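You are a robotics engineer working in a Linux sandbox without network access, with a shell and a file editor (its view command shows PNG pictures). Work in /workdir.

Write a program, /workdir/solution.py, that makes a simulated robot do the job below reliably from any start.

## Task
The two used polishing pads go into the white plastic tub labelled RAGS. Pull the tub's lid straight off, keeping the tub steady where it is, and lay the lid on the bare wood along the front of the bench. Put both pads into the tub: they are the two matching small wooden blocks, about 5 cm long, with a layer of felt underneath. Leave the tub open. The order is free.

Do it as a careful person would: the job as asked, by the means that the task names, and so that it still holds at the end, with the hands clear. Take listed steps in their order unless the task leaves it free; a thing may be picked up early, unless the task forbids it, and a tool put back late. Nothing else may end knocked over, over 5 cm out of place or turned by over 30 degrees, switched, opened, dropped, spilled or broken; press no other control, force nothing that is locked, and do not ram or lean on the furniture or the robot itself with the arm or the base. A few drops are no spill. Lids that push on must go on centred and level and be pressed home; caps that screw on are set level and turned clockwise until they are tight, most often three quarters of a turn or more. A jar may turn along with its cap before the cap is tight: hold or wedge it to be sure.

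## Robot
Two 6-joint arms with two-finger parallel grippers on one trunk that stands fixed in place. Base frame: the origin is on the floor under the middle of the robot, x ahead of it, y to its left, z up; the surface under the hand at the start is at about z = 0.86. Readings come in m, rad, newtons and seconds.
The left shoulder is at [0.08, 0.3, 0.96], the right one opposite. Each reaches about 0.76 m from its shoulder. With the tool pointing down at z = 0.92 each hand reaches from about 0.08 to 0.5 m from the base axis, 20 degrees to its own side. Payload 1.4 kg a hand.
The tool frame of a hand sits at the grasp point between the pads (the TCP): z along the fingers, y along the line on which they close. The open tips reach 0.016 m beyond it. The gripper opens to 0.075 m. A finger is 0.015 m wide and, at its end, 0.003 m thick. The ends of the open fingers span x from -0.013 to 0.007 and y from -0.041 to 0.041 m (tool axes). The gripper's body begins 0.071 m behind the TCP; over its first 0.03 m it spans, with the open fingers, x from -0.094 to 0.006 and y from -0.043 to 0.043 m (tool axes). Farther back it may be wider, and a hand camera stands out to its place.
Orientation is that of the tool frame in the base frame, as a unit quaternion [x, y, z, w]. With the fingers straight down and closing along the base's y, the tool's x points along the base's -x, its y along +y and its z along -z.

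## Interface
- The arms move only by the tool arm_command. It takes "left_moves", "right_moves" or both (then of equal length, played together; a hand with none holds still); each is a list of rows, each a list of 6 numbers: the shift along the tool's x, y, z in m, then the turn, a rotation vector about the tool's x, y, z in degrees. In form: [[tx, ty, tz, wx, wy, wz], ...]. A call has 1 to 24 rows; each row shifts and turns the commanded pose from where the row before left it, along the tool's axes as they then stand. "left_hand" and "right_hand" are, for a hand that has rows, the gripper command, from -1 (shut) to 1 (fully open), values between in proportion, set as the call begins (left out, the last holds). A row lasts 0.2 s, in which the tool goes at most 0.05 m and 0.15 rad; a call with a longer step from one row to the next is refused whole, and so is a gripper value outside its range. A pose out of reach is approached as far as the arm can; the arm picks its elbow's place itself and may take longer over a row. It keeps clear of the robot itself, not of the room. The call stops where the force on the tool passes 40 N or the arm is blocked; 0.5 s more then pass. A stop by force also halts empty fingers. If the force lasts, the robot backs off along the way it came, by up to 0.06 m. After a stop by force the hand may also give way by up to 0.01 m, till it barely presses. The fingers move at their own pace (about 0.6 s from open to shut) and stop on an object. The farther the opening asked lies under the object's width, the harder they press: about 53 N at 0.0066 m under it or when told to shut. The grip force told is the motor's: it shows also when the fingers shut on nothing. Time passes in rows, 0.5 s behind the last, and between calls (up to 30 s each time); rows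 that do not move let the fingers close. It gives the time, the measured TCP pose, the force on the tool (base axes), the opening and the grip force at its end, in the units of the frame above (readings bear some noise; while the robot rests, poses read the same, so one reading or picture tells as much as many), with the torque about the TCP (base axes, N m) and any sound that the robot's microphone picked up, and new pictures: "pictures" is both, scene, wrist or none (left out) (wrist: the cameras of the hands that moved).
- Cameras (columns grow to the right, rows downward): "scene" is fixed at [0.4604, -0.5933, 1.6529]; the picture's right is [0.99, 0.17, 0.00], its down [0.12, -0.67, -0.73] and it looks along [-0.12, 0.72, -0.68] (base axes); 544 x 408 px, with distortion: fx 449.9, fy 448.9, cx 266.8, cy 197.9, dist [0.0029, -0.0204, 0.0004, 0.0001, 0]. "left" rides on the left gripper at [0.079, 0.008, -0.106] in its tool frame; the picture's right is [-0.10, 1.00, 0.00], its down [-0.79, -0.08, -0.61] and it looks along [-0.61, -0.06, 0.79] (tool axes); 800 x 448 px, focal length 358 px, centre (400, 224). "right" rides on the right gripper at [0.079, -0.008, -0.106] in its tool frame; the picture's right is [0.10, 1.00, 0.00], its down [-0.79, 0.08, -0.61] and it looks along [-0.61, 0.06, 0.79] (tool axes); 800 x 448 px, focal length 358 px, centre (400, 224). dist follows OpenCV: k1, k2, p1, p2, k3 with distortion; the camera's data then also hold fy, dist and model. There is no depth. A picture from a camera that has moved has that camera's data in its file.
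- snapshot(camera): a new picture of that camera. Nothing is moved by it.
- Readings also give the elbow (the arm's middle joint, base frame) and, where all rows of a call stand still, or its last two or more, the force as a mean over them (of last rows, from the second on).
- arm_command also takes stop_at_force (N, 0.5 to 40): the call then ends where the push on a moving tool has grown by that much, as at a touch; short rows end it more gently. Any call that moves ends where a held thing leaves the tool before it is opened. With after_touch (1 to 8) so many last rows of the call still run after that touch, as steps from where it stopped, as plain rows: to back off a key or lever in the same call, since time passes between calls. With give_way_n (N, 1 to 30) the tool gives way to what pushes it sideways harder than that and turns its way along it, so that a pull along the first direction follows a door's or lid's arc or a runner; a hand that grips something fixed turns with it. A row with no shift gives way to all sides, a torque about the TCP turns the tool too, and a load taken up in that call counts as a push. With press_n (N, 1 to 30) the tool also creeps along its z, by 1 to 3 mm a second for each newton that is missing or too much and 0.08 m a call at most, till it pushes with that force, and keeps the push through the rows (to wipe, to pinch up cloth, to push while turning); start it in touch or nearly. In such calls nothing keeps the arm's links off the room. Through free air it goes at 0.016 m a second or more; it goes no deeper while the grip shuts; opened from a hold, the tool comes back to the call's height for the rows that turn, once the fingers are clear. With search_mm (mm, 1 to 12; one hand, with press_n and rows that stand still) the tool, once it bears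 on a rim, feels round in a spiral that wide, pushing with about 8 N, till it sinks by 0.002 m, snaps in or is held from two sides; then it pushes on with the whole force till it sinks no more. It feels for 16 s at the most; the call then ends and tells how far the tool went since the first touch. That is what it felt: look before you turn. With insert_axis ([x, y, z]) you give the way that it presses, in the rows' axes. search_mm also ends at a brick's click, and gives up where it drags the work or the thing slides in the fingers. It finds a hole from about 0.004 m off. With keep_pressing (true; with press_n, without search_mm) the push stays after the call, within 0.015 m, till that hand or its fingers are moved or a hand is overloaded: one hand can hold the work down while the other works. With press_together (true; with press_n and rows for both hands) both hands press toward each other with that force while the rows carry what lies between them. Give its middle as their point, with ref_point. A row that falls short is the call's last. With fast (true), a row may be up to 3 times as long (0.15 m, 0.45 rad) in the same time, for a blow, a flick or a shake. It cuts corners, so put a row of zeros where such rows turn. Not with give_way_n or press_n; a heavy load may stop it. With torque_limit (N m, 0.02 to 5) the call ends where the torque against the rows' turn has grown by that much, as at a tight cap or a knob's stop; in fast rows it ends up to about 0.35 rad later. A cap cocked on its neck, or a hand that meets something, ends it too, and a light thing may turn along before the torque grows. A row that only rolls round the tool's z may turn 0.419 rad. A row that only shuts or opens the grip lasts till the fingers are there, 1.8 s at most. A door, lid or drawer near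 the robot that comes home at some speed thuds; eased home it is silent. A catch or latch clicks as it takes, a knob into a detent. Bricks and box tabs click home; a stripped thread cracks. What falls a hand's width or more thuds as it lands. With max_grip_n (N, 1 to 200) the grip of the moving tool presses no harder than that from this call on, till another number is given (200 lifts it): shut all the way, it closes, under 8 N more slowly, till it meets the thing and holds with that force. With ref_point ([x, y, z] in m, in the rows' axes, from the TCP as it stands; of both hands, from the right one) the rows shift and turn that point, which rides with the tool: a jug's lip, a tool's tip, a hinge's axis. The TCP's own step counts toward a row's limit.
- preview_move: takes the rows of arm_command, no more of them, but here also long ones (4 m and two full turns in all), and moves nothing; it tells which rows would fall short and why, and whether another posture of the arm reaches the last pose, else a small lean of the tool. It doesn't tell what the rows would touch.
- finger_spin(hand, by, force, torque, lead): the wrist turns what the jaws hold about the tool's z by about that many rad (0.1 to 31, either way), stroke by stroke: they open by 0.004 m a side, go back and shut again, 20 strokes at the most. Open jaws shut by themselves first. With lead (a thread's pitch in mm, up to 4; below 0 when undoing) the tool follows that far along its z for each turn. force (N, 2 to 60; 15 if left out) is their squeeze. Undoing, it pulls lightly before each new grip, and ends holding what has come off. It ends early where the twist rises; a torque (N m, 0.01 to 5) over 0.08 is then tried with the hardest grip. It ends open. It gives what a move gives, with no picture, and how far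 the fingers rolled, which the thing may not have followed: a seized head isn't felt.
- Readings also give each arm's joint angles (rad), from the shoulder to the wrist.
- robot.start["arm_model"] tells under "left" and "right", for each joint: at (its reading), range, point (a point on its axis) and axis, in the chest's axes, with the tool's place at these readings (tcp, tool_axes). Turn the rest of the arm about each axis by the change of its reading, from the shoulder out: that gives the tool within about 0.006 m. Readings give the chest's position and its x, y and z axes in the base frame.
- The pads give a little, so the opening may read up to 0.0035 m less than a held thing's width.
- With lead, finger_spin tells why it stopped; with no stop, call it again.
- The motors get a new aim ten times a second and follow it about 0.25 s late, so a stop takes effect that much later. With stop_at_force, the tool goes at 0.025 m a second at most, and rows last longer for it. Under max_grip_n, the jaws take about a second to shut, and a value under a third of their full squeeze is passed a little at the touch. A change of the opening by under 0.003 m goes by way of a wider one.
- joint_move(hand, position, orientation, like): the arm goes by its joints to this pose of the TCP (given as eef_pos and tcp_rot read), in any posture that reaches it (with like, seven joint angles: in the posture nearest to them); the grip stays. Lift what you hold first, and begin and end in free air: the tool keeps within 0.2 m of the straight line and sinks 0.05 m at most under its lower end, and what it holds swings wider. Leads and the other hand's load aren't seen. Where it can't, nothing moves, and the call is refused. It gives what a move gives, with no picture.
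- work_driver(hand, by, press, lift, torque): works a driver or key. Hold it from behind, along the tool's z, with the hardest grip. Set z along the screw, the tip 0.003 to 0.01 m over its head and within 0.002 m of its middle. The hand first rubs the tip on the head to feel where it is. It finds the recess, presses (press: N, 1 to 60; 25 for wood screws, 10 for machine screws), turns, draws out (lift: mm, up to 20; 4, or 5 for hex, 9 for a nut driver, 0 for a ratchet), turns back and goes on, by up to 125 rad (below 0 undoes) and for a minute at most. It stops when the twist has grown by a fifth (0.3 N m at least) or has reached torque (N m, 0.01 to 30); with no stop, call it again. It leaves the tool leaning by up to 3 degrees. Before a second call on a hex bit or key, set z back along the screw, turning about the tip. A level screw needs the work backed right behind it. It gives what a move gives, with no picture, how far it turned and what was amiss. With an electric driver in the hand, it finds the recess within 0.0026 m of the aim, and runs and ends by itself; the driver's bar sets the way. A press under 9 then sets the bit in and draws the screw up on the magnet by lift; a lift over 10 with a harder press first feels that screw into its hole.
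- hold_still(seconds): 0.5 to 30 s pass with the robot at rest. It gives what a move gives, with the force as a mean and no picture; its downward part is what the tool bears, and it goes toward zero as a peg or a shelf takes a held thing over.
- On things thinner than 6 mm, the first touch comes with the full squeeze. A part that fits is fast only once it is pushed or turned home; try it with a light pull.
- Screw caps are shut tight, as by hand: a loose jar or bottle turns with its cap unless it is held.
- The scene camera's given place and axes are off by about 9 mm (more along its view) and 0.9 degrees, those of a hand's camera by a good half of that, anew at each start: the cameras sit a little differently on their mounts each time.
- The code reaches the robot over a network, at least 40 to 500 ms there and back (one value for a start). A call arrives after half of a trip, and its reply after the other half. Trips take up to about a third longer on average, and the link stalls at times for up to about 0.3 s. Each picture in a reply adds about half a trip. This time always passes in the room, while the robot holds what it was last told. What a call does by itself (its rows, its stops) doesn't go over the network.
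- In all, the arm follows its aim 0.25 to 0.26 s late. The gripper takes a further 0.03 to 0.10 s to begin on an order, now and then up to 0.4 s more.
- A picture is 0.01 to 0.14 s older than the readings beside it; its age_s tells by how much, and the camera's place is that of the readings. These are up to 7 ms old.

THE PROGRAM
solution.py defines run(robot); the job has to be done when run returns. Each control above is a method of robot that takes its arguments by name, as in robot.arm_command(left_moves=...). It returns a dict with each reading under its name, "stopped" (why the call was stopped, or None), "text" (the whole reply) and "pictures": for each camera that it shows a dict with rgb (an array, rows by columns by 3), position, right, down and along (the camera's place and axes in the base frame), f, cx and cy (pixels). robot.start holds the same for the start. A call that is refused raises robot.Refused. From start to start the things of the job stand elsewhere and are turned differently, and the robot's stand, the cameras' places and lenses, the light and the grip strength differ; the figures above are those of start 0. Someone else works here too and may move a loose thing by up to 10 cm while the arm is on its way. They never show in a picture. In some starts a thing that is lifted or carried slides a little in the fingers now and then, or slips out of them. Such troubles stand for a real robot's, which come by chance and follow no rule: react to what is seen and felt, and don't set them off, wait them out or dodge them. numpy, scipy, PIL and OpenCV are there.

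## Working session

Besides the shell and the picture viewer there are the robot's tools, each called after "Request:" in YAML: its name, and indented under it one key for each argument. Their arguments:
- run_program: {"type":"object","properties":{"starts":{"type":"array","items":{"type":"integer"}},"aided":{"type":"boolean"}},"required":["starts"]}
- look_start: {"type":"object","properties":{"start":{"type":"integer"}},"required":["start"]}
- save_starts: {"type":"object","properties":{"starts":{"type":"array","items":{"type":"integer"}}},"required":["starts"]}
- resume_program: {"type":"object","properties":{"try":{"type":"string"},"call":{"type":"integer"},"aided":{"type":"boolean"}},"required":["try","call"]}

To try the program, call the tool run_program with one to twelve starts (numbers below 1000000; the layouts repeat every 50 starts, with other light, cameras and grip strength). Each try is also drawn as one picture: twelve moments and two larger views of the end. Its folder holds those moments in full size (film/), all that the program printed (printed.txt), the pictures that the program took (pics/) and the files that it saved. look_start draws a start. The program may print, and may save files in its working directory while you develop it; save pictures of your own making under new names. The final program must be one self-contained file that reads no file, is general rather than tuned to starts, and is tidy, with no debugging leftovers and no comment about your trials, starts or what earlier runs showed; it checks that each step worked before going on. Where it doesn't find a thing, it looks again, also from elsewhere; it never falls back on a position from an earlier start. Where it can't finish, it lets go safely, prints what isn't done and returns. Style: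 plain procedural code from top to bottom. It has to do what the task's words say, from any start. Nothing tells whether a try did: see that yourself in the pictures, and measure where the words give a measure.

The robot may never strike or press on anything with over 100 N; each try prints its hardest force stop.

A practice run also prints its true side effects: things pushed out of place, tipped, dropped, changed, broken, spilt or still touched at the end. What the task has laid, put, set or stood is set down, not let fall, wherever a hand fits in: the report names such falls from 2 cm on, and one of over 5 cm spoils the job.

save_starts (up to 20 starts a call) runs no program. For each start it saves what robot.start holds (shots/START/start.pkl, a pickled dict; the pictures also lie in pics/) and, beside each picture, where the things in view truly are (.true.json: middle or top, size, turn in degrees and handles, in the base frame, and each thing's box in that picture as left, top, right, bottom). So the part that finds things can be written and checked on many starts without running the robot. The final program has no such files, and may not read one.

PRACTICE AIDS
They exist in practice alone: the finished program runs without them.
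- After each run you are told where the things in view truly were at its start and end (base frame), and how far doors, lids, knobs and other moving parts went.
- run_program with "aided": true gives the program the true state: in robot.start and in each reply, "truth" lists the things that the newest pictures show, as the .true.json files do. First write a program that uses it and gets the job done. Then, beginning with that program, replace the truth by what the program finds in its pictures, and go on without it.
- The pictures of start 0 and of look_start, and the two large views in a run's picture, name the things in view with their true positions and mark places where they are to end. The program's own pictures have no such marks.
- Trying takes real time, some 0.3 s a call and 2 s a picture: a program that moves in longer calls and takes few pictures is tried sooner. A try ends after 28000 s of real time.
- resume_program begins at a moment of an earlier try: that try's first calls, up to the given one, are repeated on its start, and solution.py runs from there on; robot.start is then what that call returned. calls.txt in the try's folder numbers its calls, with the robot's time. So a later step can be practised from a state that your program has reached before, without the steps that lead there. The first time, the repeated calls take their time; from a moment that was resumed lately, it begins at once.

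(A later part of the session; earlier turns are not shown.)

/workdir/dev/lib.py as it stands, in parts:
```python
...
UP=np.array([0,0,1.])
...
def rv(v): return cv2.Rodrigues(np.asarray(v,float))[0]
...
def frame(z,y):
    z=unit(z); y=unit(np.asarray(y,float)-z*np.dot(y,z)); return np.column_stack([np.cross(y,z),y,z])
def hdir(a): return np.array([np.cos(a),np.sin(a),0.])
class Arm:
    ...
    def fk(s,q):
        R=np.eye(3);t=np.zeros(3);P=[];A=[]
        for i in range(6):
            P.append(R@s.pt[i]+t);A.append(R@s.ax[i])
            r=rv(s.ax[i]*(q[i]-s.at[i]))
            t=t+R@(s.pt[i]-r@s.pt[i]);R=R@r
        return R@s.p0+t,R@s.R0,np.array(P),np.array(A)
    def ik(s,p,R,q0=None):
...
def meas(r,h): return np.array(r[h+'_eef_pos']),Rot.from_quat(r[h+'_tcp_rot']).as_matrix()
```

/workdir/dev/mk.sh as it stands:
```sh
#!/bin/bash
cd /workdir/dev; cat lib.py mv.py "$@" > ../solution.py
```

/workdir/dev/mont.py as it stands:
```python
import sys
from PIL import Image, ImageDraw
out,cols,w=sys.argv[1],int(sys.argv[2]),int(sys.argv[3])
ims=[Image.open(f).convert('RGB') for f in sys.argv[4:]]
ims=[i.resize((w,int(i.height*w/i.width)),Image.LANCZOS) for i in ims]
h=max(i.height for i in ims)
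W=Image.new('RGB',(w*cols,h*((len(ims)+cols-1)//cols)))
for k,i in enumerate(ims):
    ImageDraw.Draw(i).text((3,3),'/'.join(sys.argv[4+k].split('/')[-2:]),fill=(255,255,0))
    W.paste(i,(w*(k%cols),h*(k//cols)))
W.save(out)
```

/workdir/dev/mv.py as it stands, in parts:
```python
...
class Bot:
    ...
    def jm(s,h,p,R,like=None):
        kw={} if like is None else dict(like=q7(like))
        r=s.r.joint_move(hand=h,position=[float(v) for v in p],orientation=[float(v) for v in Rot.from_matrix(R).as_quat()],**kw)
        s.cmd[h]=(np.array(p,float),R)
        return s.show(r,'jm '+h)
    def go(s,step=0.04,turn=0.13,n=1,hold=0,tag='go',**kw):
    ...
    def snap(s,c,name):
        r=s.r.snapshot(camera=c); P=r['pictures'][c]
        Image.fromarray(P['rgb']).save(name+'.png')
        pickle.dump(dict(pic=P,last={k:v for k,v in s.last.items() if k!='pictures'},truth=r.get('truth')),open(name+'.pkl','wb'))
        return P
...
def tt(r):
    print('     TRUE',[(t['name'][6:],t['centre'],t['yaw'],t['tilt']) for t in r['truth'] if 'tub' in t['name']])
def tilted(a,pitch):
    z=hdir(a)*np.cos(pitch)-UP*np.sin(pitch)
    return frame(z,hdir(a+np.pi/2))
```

Request:
resume_program:
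  try: "003_start0"
  call: 9
  aided: true

```text
start 0: the program ran to its end; ended at 52 s after 46 calls; force stops 0; side effects: rag tub/cap is still touched; picture: runs/006_start0/film.png
truly, at the start (base frame, m): white tub middle [0.524, 0.17, 0.935], turned -88.0 degrees; felt oil pad middle [0.523, -0.16, 0.874], turned 135.0 degrees; felt wax pad middle [0.426, -0.061, 0.874], turned 110.0 degrees; white tub lid middle [0.524, 0.17, 1.014], turned -88.0 degrees; oil dish middle [0.695, 0.23, 0.874], turned -90.0 degrees; sanding block middle [0.715, 0.32, 0.878], turned -2.0 degrees; guitar bridge middle [0.695, -0.165, 0.869], turned -10.0 degrees; green buffing compound bar middle [0.753, -0.218, 0.871], turned -84.0 degrees; bone nut blank middle [0.735, 0.145, 0.866], turned -82.0 degrees; steel screw dish middle [0.695, -0.065, 0.872], turned -90.0 degrees; practice fingerboard middle [0.745, 0.515, 0.875], turned -90.0 degrees; D tuning key middle [0.799, 0.215, 0.905], turned to -0.0 degrees (shut 0.0, open 360.0); A tuning key middle [0.799, 0.18, 0.914], turned to -0.0 degrees (shut 0.0, open 360.0); fret hammer middle [0.775, 0.425, 0.87], turned 0.0 degrees; low E tuning key middle [0.799, 0.145, 0.922], turned to -0.0 degrees (shut 0.0, open 360.0); old toothbrush middle [0.765, -0.07, 0.871], turned -88.0 degrees
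truly, at the end (base frame, m): white tub middle [0.549, 0.177, 0.935], turned -84.0 degrees; felt oil pad middle [0.523, -0.16, 0.874], turned 135.0 degrees; felt wax pad middle [0.426, -0.061, 0.874], turned 110.0 degrees; white tub lid middle [0.549, 0.177, 1.014], turned -84.0 degrees; oil dish middle [0.695, 0.23, 0.874], turned -90.0 degrees; bone nut blank middle [0.735, 0.145, 0.866], turned -82.0 degrees; steel screw dish middle [0.695, -0.065, 0.872], turned -90.0 degrees; low E tuning key middle [0.799, 0.145, 0.922], turned to -0.0 degrees (shut 0.0, open 360.0); A tuning key middle [0.799, 0.18, 0.914], turned to -0.0 degrees (shut 0.0, open 360.0); sanding block middle [0.715, 0.32, 0.878], turned -2.0 degrees; D tuning key middle [0.799, 0.215, 0.905], turned to -0.0 degrees (shut 0.0, open 360.0); old toothbrush middle [0.765, -0.07, 0.871], turned -88.0 degrees; guitar bridge middle [0.695, -0.165, 0.869], turned -10.0 degrees; cork neck rest middle [0.849, 0.025, 0.905], turned -90.0 degrees; high E tuning key middle [0.899, 0.145, 0.922], turned to 0.0 degrees (shut 0.0, open 360.0); B tuning key middle [0.899, 0.18, 0.914], turned to 0.0 degrees (shut 0.0, open 360.0)
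truly, parts that move: D tuning key turns from 0 (shut) to 360 (open) degrees: -0 at the start, -0 to -0 on the way, -0 at the end; A tuning key turns from 0 (shut) to 360 (open) degrees: -0 at the start, -0 to -0 on the way, -0 at the end; low E tuning key turns from 0 (shut) to 360 (open) degrees: -0 at the start, -0 to -0 on the way, -0 at the end; pickup selector switch turns from -22 (shut) to 22 (open) degrees: -0 at the start, -0 to -0 on the way, -0 at the end; high E tuning key turns from 0 (shut) to 360 (open) degrees: 0 at the start, 0 to 0 on the way, 0 at the end; B tuning key turns from 0 (shut) to 360 (open) degrees: 0 at the start, 0 to 0 on the way, 0 at the end
547, 0.176, 0.935], -85.0, 0), ('tub lid', [0.547, 0.176, 1.014], -85.0, 0)]
[go] t=36.7 stop=None
   right p=[0.5079 0.0969 0.986 ] dp=[ 0.5018 -2.7553  5.5277] dR=[ 0.  -0.6 -0.2] F=[0.4, -0.4, 0.3] T=[0.02, 0.04, -0.02] w=0.0 g=9.6
     TRUE [('tub', [0.547, 0.176, 0.935], -85.0, 0), ('tub lid', [0.547, 0.176, 1.014], -85.0, 0)]
[go] t=39.4 stop=None
   right p=[0.5079 0.0969 0.986 ] dp=[ 0.5018 -2.7553  5.5277] dR=[ 0.  -0.6 -0.2] F=[-0.1, 0.1, 0.4] T=[0.03, -0.02, 0.02] w=0.0 g=9.3
     TRUE [('tub', [0.547, 0.176, 0.935], -85.0, 0), ('tub lid', [0.547, 0.176, 1.014], -85.0, 0)]
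[go] t=42.3 stop=None
   right p=[0.5082 0.0971 0.9877] dp=[ 0.8018 -2.5553 -0.7723] dR=[-0.2 -0.2 -0.1] F=[-0.9, -1.2, -1.9] T=[0.04, -0.09, -0.01] w=0.0 g=9.1
     TRUE [('tub', [0.547, 0.176, 0.935], -85.0, 0), ('tub lid', [0.547, 0.176, 1.014], -85.0, 0)]
[go] t=45.2 stop=None
   right p=[0.5077 0.0973 0.99  ] dp=[ 0.3018 -2.3553 -6.4723] dR=[-0.5  0.1 -0.1] F=[0.0, -0.1, -1.3] T=[0.06, -0.07, -0.06] w=0.0 g=9.3
     TRUE [('tub', [0.547, 0.176, 0.935], -85.0, 0), ('tub lid', [0.547, 0.176, 1.014], -85.0, 0)]
[go] t=47.9 stop=None
   right p=[0.5079 0.0978 0.996 ] dp=[ 0.5018 -1.8553 -8.4723] dR=[-0.8  0.4 -0.1] F=[-0.6, 0.4, -2.2] T=[0.07, -0.08, 0.0] w=0.0 g=8.7
     TRUE [('tub', [0.547, 0.176, 0.935], -85.0, 0), ('tub lid', [0.547, 0.176, 1.014], -85.0, 0)]
[go] t=50.8 stop=None
   right p=[0.5065 0.0968 1.0007] dp=[ -0.8982  -2.8553 -11.7723] dR=[-1.2  1.   0. ] F=[0.3, -0.3, -2.4] T=[-0.01, 0.04, -0.02] w=0.0 g=9.2
     TRUE [('tub', [0.549, 0.177, 0.935], -84.0, 0), ('tub lid', [0.549, 0.177, 1.014], -84.0, 0)]
t: 50.8
left_eef_pos: [0.3996, 0.2486, 1.0312]
left_tcp_rot: [0.489, 0.507, 0.512, 0.492]
left_wrist_force: [0.0, -1.2, -0.4]
left_mean force: [-0.13, -0.22, -0.29]
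left_torque: [0.02, 0.02, 0.0]
left_gripper_width: 0.0749
left_grip_force: 0.0
left_joint angles: [0.525, -0.227, 0.0, 2.88, -1.093, 2.135, -1.578]
left_elbow: [0.0259, 0.3198, 1.2171]
right_eef_pos: [0.5065, 0.0968, 1.0007]
right_tcp_rot: [-0.337, 0.755, 0.228, 0.514]
right_wrist_force: [0.3, -0.3, -2.4]
right_mean force: [-0.03, -0.52, -3.18]
right_torque: [-0.01, 0.04, -0.02]
right_gripper_width: 0.0
right_grip_force: 9.2
right_joint angles: [0.693, 0.501, 0.0, 1.555, -0.106, 1.436, -0.054]
right_elbow: [0.1731, -0.2061, 1.192]
right joints allow a turn about the tool's z of: [2.094, -1.92]
chest position: [0.0001, 0.0001, 0.9599]
chest axes: [[1.0, 0.0, 0.0], [0.0, 1.0, 0.0], [0.0, 0.0, 1.0]]
```

```bash
cd /workdir/runs/006_start0; head -60 printed.txt; python3 /workdir/dev/mont.py /workdir/m.png 2 700 a.png b.png g5.png g200.png
```

```text
[go] t=10.1 stop=None
   right p=[ 0.3934 -0.2997  1.0059] dp=[0.1 0.3 0. ] dR=[0.  0.  0.1] F=[-0.7, -0.4, -0.9] T=[-0.01, -0.01, 0.02] w=0.0749 g=0.0
[go] t=13.5 stop=None
   right p=[0.4464 0.0294 0.9871] dp=[ 1.231  -1.1429  6.6277] dR=[ 0.2 -0.1 -0.2] F=[-0.4, -1.0, 1.1] T=[-0.02, 0.08, -0.04] w=0.0749 g=0.1
     TRUE [('tub', [0.532, 0.146, 0.935], -87.0, 0), ('tub lid', [0.532, 0.146, 1.014], -87.0, 0)]
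[go] t=16.8 stop=None
   right p=[0.4967 0.0864 0.9854] dp=[-0.6612 -2.1082  4.9277] dR=[ 0.3 -0.9  0.3] F=[-2.5, -3.4, -0.2] T=[0.1, -0.06, 0.06] w=0.0749 g=0.0
     TRUE [('tub', [0.532, 0.146, 0.935], -87.0, 0), ('tub lid', [0.532, 0.146, 1.014], -87.0, 0)]
[go] t=18.7 stop=None
   right p=[0.4984 0.0894 0.9855] dp=[-0.9686 -1.3376  5.0277] dR=[ 0.3 -0.9  0.3] F=[-3.9, -4.3, -0.3] T=[0.03, -0.03, 0.03] w=0.0749 g=0.0
     TRUE [('tub', [0.532, 0.146, 0.935], -87.0, 0), ('tub lid', [0.532, 0.146, 1.014], -87.0, 0)]
[go] t=20.5 stop=None
   right p=[0.5008 0.0912 0.9858] dp=[-0.576  -1.767   5.3277] dR=[ 0.3 -0.9  0.3] F=[-2.9, -3.3, -0.4] T=[0.03, -0.05, 0.0] w=0.0749 g=0.1
     TRUE [('tub', [0.532, 0.146, 0.935], -87.0, 0), ('tub lid', [0.532, 0.146, 1.014], -87.0, 0)]
[go] t=22.4 stop=None
   right p=[0.5027 0.0933 0.9859] dp=[-0.6834 -1.8965  5.4277] dR=[ 0.3 -0.9  0.3] F=[-3.4, -3.1, 0.1] T=[0.07, -0.09, 0.03] w=0.0749 g=0.1
     TRUE [('tub', [0.532, 0.146, 0.935], -87.0, 0), ('tub lid', [0.532, 0.146, 1.014], -87.0, 0)]
[go] t=24.2 stop=None
   right p=[0.5053 0.0948 0.986 ] dp=[-0.0908 -2.6259  5.5277] dR=[ 0.2 -1.   0.1] F=[-4.5, -3.8, 0.4] T=[0.08, -0.07, 0.05] w=0.0749 g=0.1
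     TRUE [('tub', [0.533, 0.147, 0.935], -86.0, 0), ('tub lid', [0.533, 0.147, 1.014], -86.0, 0)]
[go] t=26.1 stop=None
   right p=[0.5079 0.0965 0.9864] dp=[ 0.5018 -3.1553  5.9277] dR=[ 0.3 -1.   0. ] F=[-4.1, -4.8, 0.0] T=[0.08, -0.08, 0.05] w=0.0749 g=0.1
     TRUE [('tub', [0.533, 0.149, 0.935], -85.0, 0), ('tub lid', [0.533, 0.149, 1.014], -85.0, 0)]
[go] t=32.2 stop=None
   right p=[0.5077 0.0979 0.9861] dp=[ 0.3018 -1.7553  5.6277] dR=[ 0.2 -0.7  0. ] F=[-2.5, -2.0, 0.6] T=[0.06, -0.02, 0.0] w=0.0253 g=6.9
     TRUE [('tub', [0.542, 0.169, 0.935], -83.0, 0), ('tub lid', [0.542, 0.169, 1.014], -83.0, 0)]
[go] t=34.1 stop=stopped in row 3 (right hand): the held thing left the tool; the commanded pose is now the measured one
   right p=[0.5074 0.0976 0.9859] dp=[ 0.0018 -2.0553  5.4277] dR=[ 0.1 -0.6 -0. ] F=[-0.2, -1.1, -1.0] T=[0.06, -0.04, 0.09] w=0.0141 g=0.0
     TRUE [('tub', [0.547, 0.176, 0.935], -85.0, 0), ('tub lid', [0.547, 0.176, 1.014], -85.0, 0)]
[go] t=36.7 stop=None
   right p=[0.5079 0.0969 0.986 ] dp=[ 0.5018 -2.7553  5.5277] dR=[ 0.  -0.6 -0.2] F=[0.4, -0.4, 0.3] T=[0.02, 0.04, -0.02] w=0.0 g=9.6
     TRUE [('tub', [0.547, 0.176, 0.935], -85.0, 0), ('tub lid', [0.547, 0.176, 1.014], -85.0, 0)]
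[go] t=39.4 stop=None
   right p=[0.5079 0.0969 0.986 ] dp=[ 0.5018 -2.7553  5.5277] dR=[ 0.  -0.6 -0.2] F=[-0.1, 0.1, 0.4] T=[0.03, -0.02, 0.02] w=0.0 g=9.3
     TRUE [('tub', [0.547, 0.176, 0.935], -85.0, 0), ('tub lid', [0.547, 0.176, 1.014], -85.0, 0)]
[go] t=42.3 stop=None
   right p=[0.5082 0.0971 0.9877] dp=[ 0.8018 -2.5553 -0.7723] dR=[-0.2 -0.2 -0.1] F=[-0.9, -1.2, -1.9] T=[0.04, -0.09, -0.01] w=0.0 g=9.1
     TRUE [('tub', [0.547, 0.176, 0.935], -85.0, 0), ('tub lid', [0.547, 0.176, 1.014], -85.0, 0)]
[go] t=45.2 stop=None
   right p=[0.5077 0.0973 0.99  ] dp=[ 0.3018 -2.3553 -6.4723] dR=[-0.5  0.1 -0.1] F=[0.0, -0.1, -1.3] T=[0.06, -0.07, -0.06] w=0.0 g=9.3
     TRUE [('tub', [0.547, 0.176, 0.935], -85.0, 0), ('tub lid', [0.547, 0.176, 1.014], -85.0, 0)]
[go] t=47.9 stop=None
   right p=[0.5079 0.0978 0.996 ] dp=[ 0.5018 -1.8553 -8.4723] dR=[-0.8  0.4 -0.1] F=[-0.6, 0.4, -2.2] T=[0.07, -0.08, 0.0] w=0.0 g=8.7
     TRUE [('tub', [0.547, 0.176, 0.935], -85.0, 0), ('tub lid', [0.547, 0.176, 1.014], -85.0, 0)]
[go] t=50.8 stop=None
   right p=[0.5065 0.0968 1.0007] dp=[ -0.8982  -2.8553 -11.7723] dR=[-1.2  1.   0. ] F=[0.3, -0.3, -2.4] T=[-0.01, 0.04, -0.02] w=0.0 g=9.2
     TRUE [('tub', [0.549, 0.177, 0.935], -84.0, 0), ('tub lid', [0.549, 0.177, 1.014], -84.0, 0)]
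t: 50.8
left_eef_pos: [0.3996, 0.2486, 1.0312]
left_tcp_rot: [0.489, 0.507, 0.512, 0.492]
left_wrist_force: [0.0, -1.2, -0.4]
left_mean force: [-0.13, -0.22, -0.29]
left_torque: [0.02, 0.02, 0.0]
left_gripper_width: 0.0749
left_grip_force: 0.0
left_joint angles: [0.525, -0.227, 0.0, 2.88, -1.093, 2.135, -1.578]
left_elbow: [0.0259, 0.3198, 1.2171]
right_eef_pos: [0.5065, 0.0968, 1.0007]
right_tcp_rot: [-0.337, 0.755, 0.228, 0.514]
right_wrist_force: [0.3, -0.3, -2.4]
```

View /workdir/m.png

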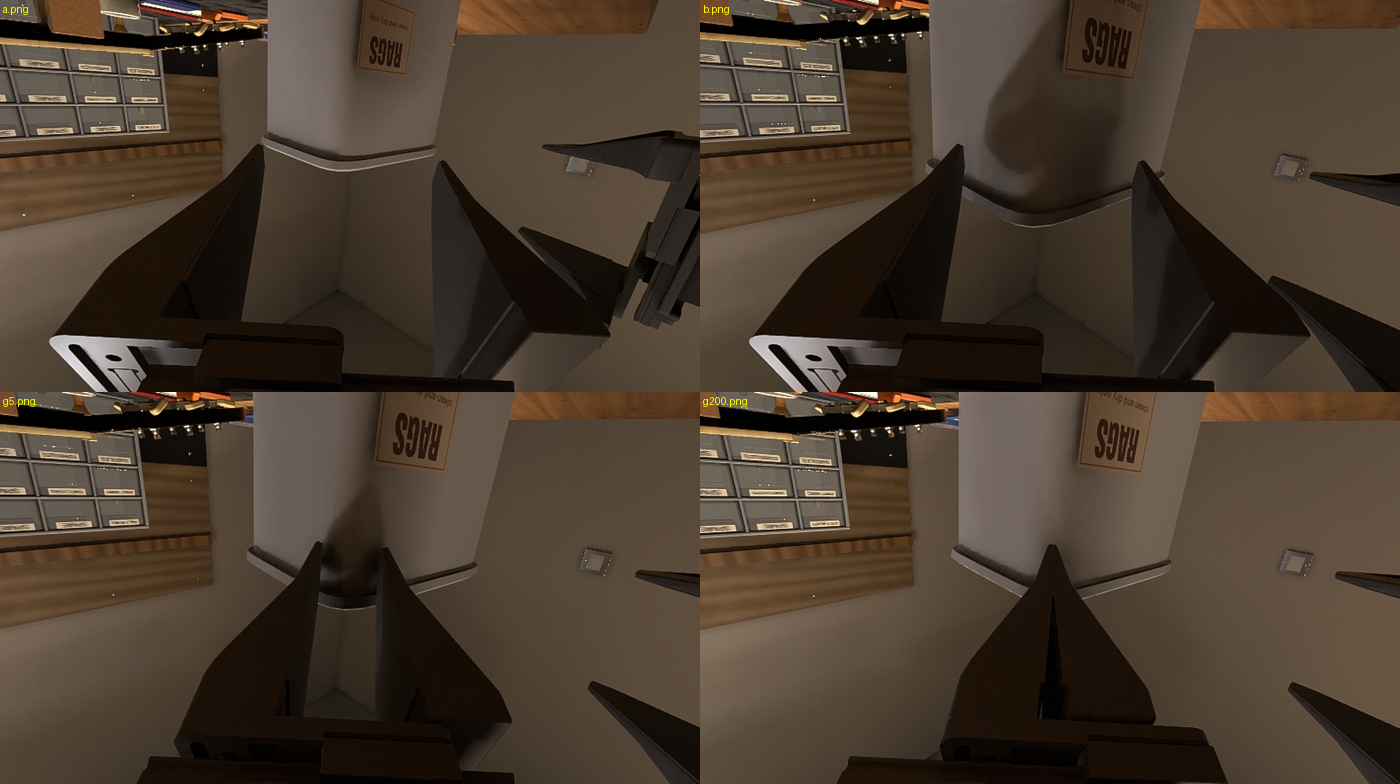

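```bash
cd /workdir/dev; cat > e4.py <<'E'
def run(robot):
    B=Bot(robot);B.hands=['right']
    A=Arm(robot.start,'right'); log=[]
    R=tilted(0.,np.radians(45))
    p=np.array([0.45,-0.33,0.93])
    B.go(right=(p,R),right_hand=-1,hold=2)
    def L(p,R):
        r=B.go(right=(p,R),step=0.005,hold=3)
        log.append((p,R,{k:v for k,v in r.items() if k not in('pictures','truth')}))
        if r['stopped']: print(r['text'])
    for z in [0.90,0.88,0.87,0.86,0.85,0.84,0.83,0.82,0.81]:
        L(np.array([0.45,-0.33,z]),R)
    for y in [0.01,0.02,0.03,0.04,0.05,0.06,0.07,0.08,0.06,0.04,0.02,0,-0.02,-0.04,-0.06,-0.08,-0.04]:
        L(np.array([0.45,-0.33+y,0.81]),R)
    for x in [-0.01,-0.02,-0.03,-0.02,-0.01,0,0.01]:
        L(np.array([0.45+x,-0.37,0.81]),R)
    for w in [0.1,0.2,-0.1,-0.2]:
        L(np.array([0.45,-0.37,0.81]),R@rv([0,0,w]))
    print(B.last['text'])
    pickle.dump(log,open('log.pkl','wb'))
E
./mk.sh e4.py
```

```text
(no output)
```

Request:
run_program:
  starts: [0]
  aided: true

```text
start 0: the program ran to its end; ended at 73 s after 38 calls; force stops 2, the hardest at 40 N; side effects: none; picture: runs/007_start0/film.png
truly, at the start (base frame, m): white tub middle [0.524, 0.17, 0.935], turned -88.0 degrees; felt oil pad middle [0.523, -0.16, 0.874], turned 135.0 degrees; felt wax pad middle [0.426, -0.061, 0.874], turned 110.0 degrees; white tub lid middle [0.524, 0.17, 1.014], turned -88.0 degrees; oil dish middle [0.695, 0.23, 0.874], turned -90.0 degrees; sanding block middle [0.715, 0.32, 0.878], turned -2.0 degrees; guitar bridge middle [0.695, -0.165, 0.869], turned -10.0 degrees; green buffing compound bar middle [0.753, -0.218, 0.871], turned -84.0 degrees; bone nut blank middle [0.735, 0.145, 0.866], turned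 -82.0 degrees; steel screw dish middle [0.695, -0.065, 0.872], turned -90.0 degrees; practice fingerboard middle [0.745, 0.515, 0.875], turned -90.0 degrees; D tuning key middle [0.799, 0.215, 0.905], turned to -0.0 degrees (shut 0.0, open 360.0); A tuning key middle [0.799, 0.18, 0.914], turned to -0.0 degrees (shut 0.0, open 360.0); fret hammer middle [0.775, 0.425, 0.87], turned 0.0 degrees; low E tuning key middle [0.799, 0.145, 0.922], turned to -0.0 degrees (shut 0.0, open 360.0); old toothbrush middle [0.765, -0.07, 0.871], turned -88.0 degrees
truly, at the end (base frame, m): white tub middle [0.524, 0.17, 0.935], turned -88.0 degrees; felt oil pad middle [0.523, -0.16, 0.874], turned 135.0 degrees; felt wax pad middle [0.426, -0.061, 0.874], turned 110.0 degrees; white tub lid middle [0.524, 0.17, 1.014], turned -88.0 degrees; oil dish middle [0.695, 0.23, 0.874], turned -90.0 degrees; sanding block middle [0.715, 0.32, 0.878], turned -2.0 degrees; guitar bridge middle [0.695, -0.165, 0.869], turned -10.0 degrees; green buffing compound bar middle [0.753, -0.218, 0.871], turned -84.0 degrees; bone nut blank middle [0.735, 0.145, 0.866], turned -82.0 degrees; steel screw dish middle [0.695, -0.065, 0.872], turned -90.0 degrees; practice fingerboard middle [0.745, 0.515, 0.875], turned -90.0 degrees; D tuning key middle [0.799, 0.215, 0.905], turned to -0.0 degrees (shut 0.0, open 360.0); gold guitar middle [0.85, -0.251, 0.926], turned -90.0 degrees; A tuning key middle [0.799, 0.18, 0.914], turned to -0.0 degrees (shut 0.0, open 360.0); fret hammer middle [0.775, 0.425, 0.87], turned 0.0 degrees; low E tuning key middle [0.799, 0.145, 0.922], turned to -0.0 degrees (shut 0.0, open 360.0)
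truly, parts that move: D tuning key turns from 0 (shut) to 360 (open) degrees: -0 at the start, -0 to -0 on the way, -0 at the end; A tuning key turns from 0 (shut) to 360 (open) degrees: -0 at the start, -0 to -0 on the way, -0 at the end; low E tuning key turns from 0 (shut) to 360 (open) degrees: -0 at the start, -0 to -0 on the way, -0 at the end
-0.01, 0.03]
left_gripper_width: 0.0749
left_grip_force: 0.1
left_joint angles: [0.005, 0.464, 0.0, 1.623, 1.054, 1.574, -0.005]
left_elbow: [0.1981, 0.2991, 1.1958]
right_eef_pos: [0.4432, -0.3743, 0.864]
right_tcp_rot: [0.001, 0.912, -0.003, 0.411]
right_wrist_force: [-0.7, 0.8, -0.6]
right_torque: [0.0, 0.08, -0.01]
right_gripper_width: 0.0
right_grip_force: 0.0
right_joint angles: [-0.25, 0.12, 0.0, 2.405, -0.215, 1.389, -0.168]
right_elbow: [0.1099, -0.313, 1.2221]
right joints allow a turn about the tool's z of: [2.269, -1.92]
chest position: [-0.0, -0.0001, 0.9598]
chest axes: [[1.0, 0.0, 0.0], [0.0, 1.0, 0.0], [0.0, 0.0, 1.0]]
stops so far: 2, the hardest at 40 N
stopped in row 3 (right hand): the force on the tool passed its limit at 40 N (the readings are from after the stop); the commanded pose is now the measured one
[go] t=66.7 stop=None
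   right p=[ 0.452  -0.3744  0.8647] dp=[-8.  -4.4 54.7] dR=[-0.3 -3.7  0. ] F=[-3.5, 0.3, 0.6] T=[-0.03, -0.03, 0.03] w=0.0 g=0.1
[go] t=68.5 stop=None
   right p=[ 0.4472 -0.3739  0.8642] dp=[-2.8 -3.9 54.2] dR=[-0.8 -3.8  0.2] F=[2.9, -0.2, -0.8] T=[-0.06, 0.05, -0.08] w=0.0 g=0.1
[go] t=70.0 stop=None
   right p=[ 0.4461 -0.3747  0.8643] dp=[-3.9 -4.7 54.3] dR=[-0.9 -3.8  0.1] F=[1.9, -0.2, -0.6] T=[-0.05, 0.01, 0.0] w=0.0 g=0.1
[go] t=71.9 stop=None
   right p=[ 0.4463 -0.3744  0.864 ] dp=[-3.7 -4.4 54. ] dR=[ 0.1 -3.8 -0.5] F=[3.3, -1.7, -0.1] T=[0.05, 0.05, 0.0] w=0.0 g=0.1
[go] t=73.3 stop=None
   right p=[ 0.4464 -0.3744  0.8641] dp=[-3.6 -4.4 54.1] dR=[ 0.1 -3.9 -0.2] F=[2.5, -1.5, 0.5] T=[0.07, 0.05, 0.02] w=0.0 g=0.1
t: 73.3
left_eef_pos: [0.3968, 0.2991, 0.8867]
left_tcp_rot: [0.005, 1.0, 0.002, 0.0]
left_wrist_force: [0.2, -0.6, -0.5]
left_mean force: [0.01, -0.17, -0.2]
left_torque: [0.0, -0.01, 0.0]
left_gripper_width: 0.0749
left_grip_force: 0.2
left_joint angles: [0.005, 0.464, 0.0, 1.623, 1.054, 1.574, -0.005]
left_elbow: [0.1981, 0.2991, 1.1958]
right_eef_pos: [0.4464, -0.3744, 0.8641]
right_tcp_rot: [-0.089, 0.906, -0.041, 0.412]
right_wrist_force: [2.5, -1.5, 0.5]
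right_mean force: [3.4, -1.52, -0.01]
right_torque: [0.07, 0.05, 0.02]
right_gripper_width: 0.0
right_grip_force: 0.1
right_joint angles: [-0.223, 0.124, 0.0, 2.41, -0.236, 1.401, -0.344]
right_elbow: [0.1111, -0.3119, 1.222]
right joints allow a turn about the tool's z of: [2.443, -1.745]
chest position: [-0.0, -0.0001, 0.9598]
chest axes: [[1.0, 0.0, 0.0], [0.0, 1.0, 0.0], [0.0, 0.0, 1.0]]
stops so far: 2, the hardest at 40 N
```

```bash
cd /workdir/dev; cat > t3.py <<'E'
from lib import *
d=pickle.load(open('../shots/0/start.pkl','rb'))
A=Arm(d,'right');X=[];Y=[]
for p,R,r in pickle.load(open('../runs/007_start0/log.pkl','rb')):
    qc=A.ik(p,R)[0]; pm,Rm=meas(r,'right'); qm=A.ik(pm,Rm)[0]
    pp,RR,P,ax=A.fk(qm)
    F=np.array(r.get('right_mean force',r['right_wrist_force']))
    tau=np.cross(ax,pp-P)@F+ax@np.array(r['right_torque'])
    print(p,pm,F,(qm-qc).round(3),tau.round(2),r['stopped'])
    if r['stopped']: break
    X.append(qm-qc);Y.append(tau)
X=np.array(X);Y=np.array(Y)
for j in range(6): print(j,np.polyfit(X[:,j],Y[:,j],1),np.corrcoef(X[:,j],Y[:,j])[0,1])
E
python3 t3.py
```

```text
[ 0.45 -0.33  0.9 ] [ 0.4512 -0.3308  0.9031] [-0.16  0.23  2.62] [-0.001 -0.003 -0.009  0.009  0.002  0.001] [ 0.11 -0.94 -0.86 -0.3  -0.04 -0.03] None
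[ 0.45 -0.33  0.88] [ 0.451  -0.3308  0.8836] [ 0.29 -0.02  2.21] [-0.001 -0.006 -0.008  0.011  0.002  0.   ] [ 0.   -0.74 -0.77 -0.27 -0.01 -0.  ] None
[ 0.45 -0.33  0.87] [ 0.4507 -0.3307  0.8731] [ 0.39 -0.13  2.06] [-0.002 -0.006 -0.006  0.009 -0.001  0.001] [-0.06 -0.75 -0.8  -0.32  0.05 -0.02] None
[ 0.45 -0.33  0.86] [ 0.4517 -0.3306  0.8647] [-0.12  0.07  3.4 ] [-0.    -0.009 -0.008  0.01   0.002  0.001] [ 0.01 -1.16 -1.   -0.35 -0.01  0.  ] None
[ 0.45 -0.33  0.85] [ 0.4518 -0.331   0.8639] [-8.29  0.44 13.4 ] [-0.002 -0.039 -0.012  0.032 -0.     0.001] [-0.09 -4.27 -1.63 -0.32 -0.01 -0.04] None
[ 0.45 -0.33  0.84] [ 0.4517 -0.3311  0.8634] [-14.87   1.05  19.82] [-0.004 -0.073 -0.01   0.049 -0.003 -0.001] [-0.07 -6.03 -1.45 -0.02 -0.08 -0.  ] None
[ 0.45 -0.33  0.83] [ 0.4512 -0.3305  0.8591] [-21.82   1.54  26.99] [-0.004 -0.095 -0.012  0.072 -0.007  0.   ] [-0.06 -7.99 -1.28  0.22 -0.15 -0.02] None
[ 0.45 -0.33  0.82] [ 0.452  -0.329   0.8639] [-1.7  0.3  2.9] [-0.001 -0.144 -0.024  0.122 -0.008  0.003] [ 0.11 -0.81 -0.27  0.01 -0.1   0.01] stopped in row 2 (right hand): the force on the tool passed its limit at 40 N (the readings are from after the stop); the commanded pose is now the measured one
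0 [33.5021  0.0488] 0.6661545663046896
1 [79.5319 -0.4977] 0.99354106599731
2 [118.4643  -0.0037] 0.8129079963376019
3 [ 7.9288 -0.4143] 0.9287631488072118
4 [15.4229 -0.0209] 0.7811862582155624
5 [-6.0815 -0.0136] -0.2294365069826772
```

```bash
cd /workdir/dev; cat > e5.py <<'E'
def run(robot):
    B=Bot(robot)
    AL=Arm(robot.start,'left');AR=Arm(robot.start,'right')
    c=np.array([0.524,0.17,0]); yaw=np.radians(2)
    n1=hdir(yaw);n2=hdir(yaw+np.pi/2)
    corner=c-n1*0.045-n2*0.063
    RA=frame(n1,-UP); RB=frame(hdir(np.radians(85)),UP)
    a=corner+n2*0.02+UP*1.0135; b=corner+n1*0.02+UP*0.995
    B.go(left=(B.cmd['left'][0]+[-0.06,0.03,0.1],tilted(0,1.2)),right=(B.cmd['right'][0]+[-0.02,0,0.12],tilted(0,1.2)))
    pa=a-RA[:,2]*0.07; pb=b-RB[:,2]*0.07
    print(AL.ik(pa,RA),AR.ik(pb,RB))
    B.jm('left',np.array([0.38,0.25,1.09]),frame(hdir(-0.3),-UP))
    tt(robot.snapshot(camera='scene'))
    B.go(left=(pa,RA),left_hand=-0.4,hold=2);B.snap('left','a')
    tt(robot.snapshot(camera='scene'))
    B.jm('right',np.array([0.45,-0.1,1.05]),frame(hdir(0.9),UP))
    B.go(right=(pb,RB),right_hand=-1,hold=2);B.snap('right','b');B.snap('left','a2');B.snap('scene','s')
    B.go(left=(a-RA[:,2]*0.04,RA),right=(b-RB[:,2]*0.04,RB),step=0.01,hold=2);B.snap('right','b3');B.snap('left','a3');B.snap('scene','s3')
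    tt(robot.snapshot(camera='scene'))
    print(B.last['text'])
E
./mk.sh e5.py
```

```text
(no output)
```

Request:
run_program:
  starts: [0]
  aided: true

```text
start 0: the program ran to its end; ended at 14 s after 16 calls; force stops 0; side effects: none; picture: runs/008_start0/film.png
truly, at the start (base frame, m): white tub middle [0.524, 0.17, 0.935], turned -88.0 degrees; felt oil pad middle [0.523, -0.16, 0.874], turned 135.0 degrees; felt wax pad middle [0.426, -0.061, 0.874], turned 110.0 degrees; white tub lid middle [0.524, 0.17, 1.014], turned -88.0 degrees; oil dish middle [0.695, 0.23, 0.874], turned -90.0 degrees; sanding block middle [0.715, 0.32, 0.878], turned -2.0 degrees; guitar bridge middle [0.695, -0.165, 0.869], turned -10.0 degrees; green buffing compound bar middle [0.753, -0.218, 0.871], turned -84.0 degrees; bone nut blank middle [0.735, 0.145, 0.866], turned -82.0 degrees; steel screw dish middle [0.695, -0.065, 0.872], turned -90.0 degrees; practice fingerboard middle [0.745, 0.515, 0.875], turned -90.0 degrees; D tuning key middle [0.799, 0.215, 0.905], turned to -0.0 degrees (shut 0.0, open 360.0); A tuning key middle [0.799, 0.18, 0.914], turned to -0.0 degrees (shut 0.0, open 360.0); fret hammer middle [0.775, 0.425, 0.87], turned 0.0 degrees; low E tuning key middle [0.799, 0.145, 0.922], turned to -0.0 degrees (shut 0.0, open 360.0); old toothbrush middle [0.765, -0.07, 0.871], turned -88.0 degrees
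truly, at the end (base frame, m): white tub middle [0.524, 0.17, 0.935], turned -88.0 degrees; felt oil pad middle [0.523, -0.16, 0.874], turned 135.0 degrees; white tub lid middle [0.524, 0.17, 1.014], turned -88.0 degrees; steel screw dish middle [0.695, -0.065, 0.872], turned -90.0 degrees; bone nut blank middle [0.735, 0.145, 0.866], turned -82.0 degrees; oil dish middle [0.695, 0.23, 0.874], turned -90.0 degrees; old toothbrush middle [0.765, -0.07, 0.871], turned -88.0 degrees; low E tuning key middle [0.799, 0.145, 0.922], turned to -0.0 degrees (shut 0.0, open 360.0); guitar bridge middle [0.695, -0.165, 0.869], turned -10.0 degrees; A tuning key middle [0.799, 0.18, 0.914], turned to -0.0 degrees (shut 0.0, open 360.0); D tuning key middle [0.799, 0.215, 0.905], turned to -0.0 degrees (shut 0.0, open 360.0); sanding block middle [0.715, 0.32, 0.878], turned -2.0 degrees; cork neck rest middle [0.849, 0.025, 0.905], turned -90.0 degrees; green buffing compound bar middle [0.753, -0.218, 0.871], turned -84.0 degrees; high E tuning key middle [0.899, 0.145, 0.922], turned to 0.0 degrees (shut 0.0, open 360.0); B tuning key middle [0.899, 0.18, 0.914], turned to 0.0 degrees (shut 0.0, open 360.0)
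truly, parts that move: D tuning key turns from 0 (shut) to 360 (open) degrees: -0 at the start, -0 to -0 on the way, -0 at the end; A tuning key turns from 0 (shut) to 360 (open) degrees: -0 at the start, -0 to -0 on the way, -0 at the end; low E tuning key turns from 0 (shut) to 360 (open) degrees: -0 at the start, -0 to -0 on the way, -0 at the end; high E tuning key turns from 0 (shut) to 360 (open) degrees: 0 at the start, 0 to 0 on the way, 0 at the end; B tuning key turns from 0 (shut) to 360 (open) degrees: 0 at the start, 0 to 0 on the way, 0 at the end
0.  -2.6] dR=[-0.2  0.3  0.3] F=[0.5, 0.5, 0.1] T=[-0.03, -0.09, 0.02] w=0.0749 g=0.1
     TRUE [('tub', [0.524, 0.17, 0.935], -88.0, 0), ('tub lid', [0.524, 0.17, 1.014], -88.0, 0)]
[go] t=5.0 stop=None
   left p=[0.4106 0.1227 1.011 ] dp=[ 0.0293 -0.3128 -2.5   ] dR=[-0.4  0.2  0. ] F=[-0.6, 2.7, -0.6] T=[-0.09, -0.03, -0.02] w=0.0227 g=0.0
   right p=[ 0.3756 -0.2997  1.0033] dp=[ 0.9 -0.1 -2.5] dR=[-0.2  0.3  0.2] F=[1.5, 1.1, -0.4] T=[0.01, -0.04, -0.03] w=0.0749 g=0.1
     TRUE [('tub', [0.524, 0.17, 0.935], -88.0, 0), ('tub lid', [0.524, 0.17, 1.014], -88.0, 0)]
[jm right] t=7.2 stop=None
   left p=[0.4106 0.1226 1.0111] dp=[ 0.0293 -0.4128 -2.4   ] dR=[-0.4  0.2  0. ] F=[-1.2, 1.8, 0.7] T=[-0.09, -0.04, -0.03] w=0.0227 g=0.0
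   right p=[ 0.4521 -0.1019  1.0543] dp=[ 2.1 -1.9  4.3] dR=[ 0.  -0.4 -0.4] F=[0.5, -0.7, 2.8] T=[-0.05, 0.06, -0.05] w=0.0749 g=0.1
[go] t=9.3 stop=None
   left p=[0.4107 0.1225 1.0112] dp=[ 0.1293 -0.5128 -2.3   ] dR=[-0.4  0.2  0. ] F=[-0.6, 2.8, 0.8] T=[-0.05, -0.02, 0.01] w=0.0227 g=0.1
   right p=[0.4956 0.034  0.9979] dp=[ 0.487  -2.4323  2.9   ] dR=[ 0.1 -0.3 -0.3] F=[-4.5, -2.1, 1.0] T=[0.01, -0.04, -0.03] w=0.0 g=40.4
[go] t=12.4 stop=None
   left p=[0.4383 0.1239 1.016 ] dp=[-2.2525 -0.1597  2.5   ] dR=[-0.6 -0.3  0.2] F=[-3.3, 0.3, 0.2] T=[-0.05, -0.04, 0.05] w=0.0227 g=0.2
   right p=[0.4966 0.0627 0.999 ] dp=[-1.1277 -3.6181  4.    ] dR=[ 0.4 -0.7  0.1] F=[-4.4, -1.9, -0.5] T=[0.01, -0.09, 0.03] w=0.0 g=41.2
     TRUE [('tub', [0.524, 0.17, 0.935], -88.0, 0), ('tub lid', [0.524, 0.17, 1.014], -88.0, 0)]
t: 12.4
left_eef_pos: [0.4383, 0.1239, 1.016]
left_tcp_rot: [0.511, -0.486, 0.494, -0.508]
left_wrist_force: [-3.3, 0.3, 0.2]
left_mean force: [-3.5, 1.05, 1.02]
left_torque: [-0.05, -0.04, 0.05]
left_gripper_width: 0.0227
left_grip_force: 0.2
left_joint angles: [0.583, 0.065, 0.0, 2.724, -1.223, 2.192, 1.578]
left_elbow: [0.091, 0.28, 1.223]
right_eef_pos: [0.4966, 0.0627, 0.999]
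right_tcp_rot: [0.026, 0.704, 0.709, 0.035]
right_wrist_force: [-4.4, -1.9, -0.5]
right_mean force: [-5.39, -2.63, 1.18]
right_torque: [0.01, -0.09, 0.03]
right_gripper_width: 0.0
right_grip_force: 41.2
right_joint angles: [0.393, 0.852, 0.0, 1.531, -0.826, 0.478, 1.571]
right_elbow: [0.262, -0.216, 1.1339]
left joints allow a turn about the tool's z of: [3.491, -0.349]
right joints allow a turn about the tool's z of: [0.349, -3.491]
chest position: [0.0001, 0.0001, 0.9599]
chest axes: [[1.0, 0.0, 0.0], [0.0, 1.0, 0.0], [0.0, 0.0, 1.0]]
```

```bash
cd /workdir/runs/008_start0; head -30 printed.txt; cat calls.txt; python3 /workdir/dev/mont.py /workdir/m.png 2 800 a2.png b.png a3.png b3.png s.png s3.png
```

```text
[go] t=1.4 stop=None
   left p=[0.3404 0.3289 0.9881] dp=[ 3.6 -0.3  1.4] dR=[ 0.3 -0.2  0.4] F=[0.1, -0.5, 0.2] T=[0.03, -0.04, 0.03] w=0.0749 g=0.2
   right p=[ 0.3755 -0.2995  1.0032] dp=[ 0.8  0.1 -2.6] dR=[-0.2  0.3  0.3] F=[4.0, 0.2, 0.6] T=[0.0, 0.04, 0.04] w=0.0749 g=0.0
(array([ 0.6501, -0.0151,  2.8111, -1.2253,  2.2559,  1.5706]), np.float64(1.7346243361224428e-05), np.float64(0.2432470546574006)) (array([ 0.345 ,  0.8196,  1.6041, -0.8529,  0.4323,  1.5707]), np.float64(9.783170151536892e-06), np.float64(0.3973412865927884))
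[jm left] t=2.9 stop=None
   left p=[0.3821 0.25   1.092 ] dp=[2.1 0.  2. ] dR=[ 0.4 -0.1  0.2] F=[2.4, 1.3, 0.9] T=[0.0, 0.05, -0.01] w=0.0749 g=0.0
   right p=[ 0.3756 -0.2996  1.0032] dp=[ 0.9  0.  -2.6] dR=[-0.2  0.3  0.3] F=[0.5, 0.5, 0.1] T=[-0.03, -0.09, 0.02] w=0.0749 g=0.1
     TRUE [('tub', [0.524, 0.17, 0.935], -88.0, 0), ('tub lid', [0.524, 0.17, 1.014], -88.0, 0)]
[go] t=5.0 stop=None
   left p=[0.4106 0.1227 1.011 ] dp=[ 0.0293 -0.3128 -2.5   ] dR=[-0.4  0.2  0. ] F=[-0.6, 2.7, -0.6] T=[-0.09, -0.03, -0.02] w=0.0227 g=0.0
   right p=[ 0.3756 -0.2997  1.0033] dp=[ 0.9 -0.1 -2.5] dR=[-0.2  0.3  0.2] F=[1.5, 1.1, -0.4] T=[0.01, -0.04, -0.03] w=0.0749 g=0.1
     TRUE [('tub', [0.524, 0.17, 0.935], -88.0, 0), ('tub lid', [0.524, 0.17, 1.014], -88.0, 0)]
[jm right] t=7.2 stop=None
   left p=[0.4106 0.1226 1.0111] dp=[ 0.0293 -0.4128 -2.4   ] dR=[-0.4  0.2  0. ] F=[-1.2, 1.8, 0.7] T=[-0.09, -0.04, -0.03] w=0.0227 g=0.0
   right p=[ 0.4521 -0.1019  1.0543] dp=[ 2.1 -1.9  4.3] dR=[ 0.  -0.4 -0.4] F=[0.5, -0.7, 2.8] T=[-0.05, 0.06, -0.05] w=0.0749 g=0.1
[go] t=9.3 stop=None
   left p=[0.4107 0.1225 1.0112] dp=[ 0.1293 -0.5128 -2.3   ] dR=[-0.4  0.2  0. ] F=[-0.6, 2.8, 0.8] T=[-0.05, -0.02, 0.01] w=0.0227 g=0.1
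   right p=[0.4956 0.034  0.9979] dp=[ 0.487  -2.4323  2.9   ] dR=[ 0.1 -0.3 -0.3] F=[-4.5, -2.1, 1.0] T=[0.01, -0.04, -0.03] w=0.0 g=40.4
[go] t=12.4 stop=None
   left p=[0.4383 0.1239 1.016 ] dp=[-2.2525 -0.1597  2.5   ] dR=[-0.6 -0.3  0.2] F=[-3.3, 0.3, 0.2] T=[-0.05, -0.04, 0.05] w=0.0227 g=0.2
   right p=[0.4966 0.0627 0.999 ] dp=[-1.1277 -3.6181  4.    ] dR=[ 0.4 -0.7  0.1] F=[-4.4, -1.9, -0.5] T=[0.01, -0.09, 0.03] w=0.0 g=41.2
     TRUE [('tub', [0.524, 0.17, 0.935], -88.0, 0), ('tub lid', [0.524, 0.17, 1.014], -88.0, 0)]
t: 12.4
left_eef_pos: [0.4383, 0.1239, 1.016]
left_tcp_rot: [0.511, -0.486, 0.494, -0.508]
left_wrist_force: [-3.3, 0.3, 0.2]
left_mean force: [-3.5, 1.05, 1.02]
left_torque: [-0.05, -0.04, 0.05]
left_gripper_width: 0.0227
left_grip_force: 0.2
1 1.4 s arm_command
2 2.9 s joint_move
3 3.0 s snapshot
4 5.0 s arm_command
5 5.1 s snapshot
6 5.6 s snapshot
7 7.2 s joint_move
8 9.3 s arm_command
9 9.4 s snapshot
10 9.9 s snapshot
11 10.3 s snapshot
12 12.4 s arm_command
13 12.5 s snapshot
14 12.9 s snapshot
15 13.4 s snapshot
16 13.7 s snapshot
```

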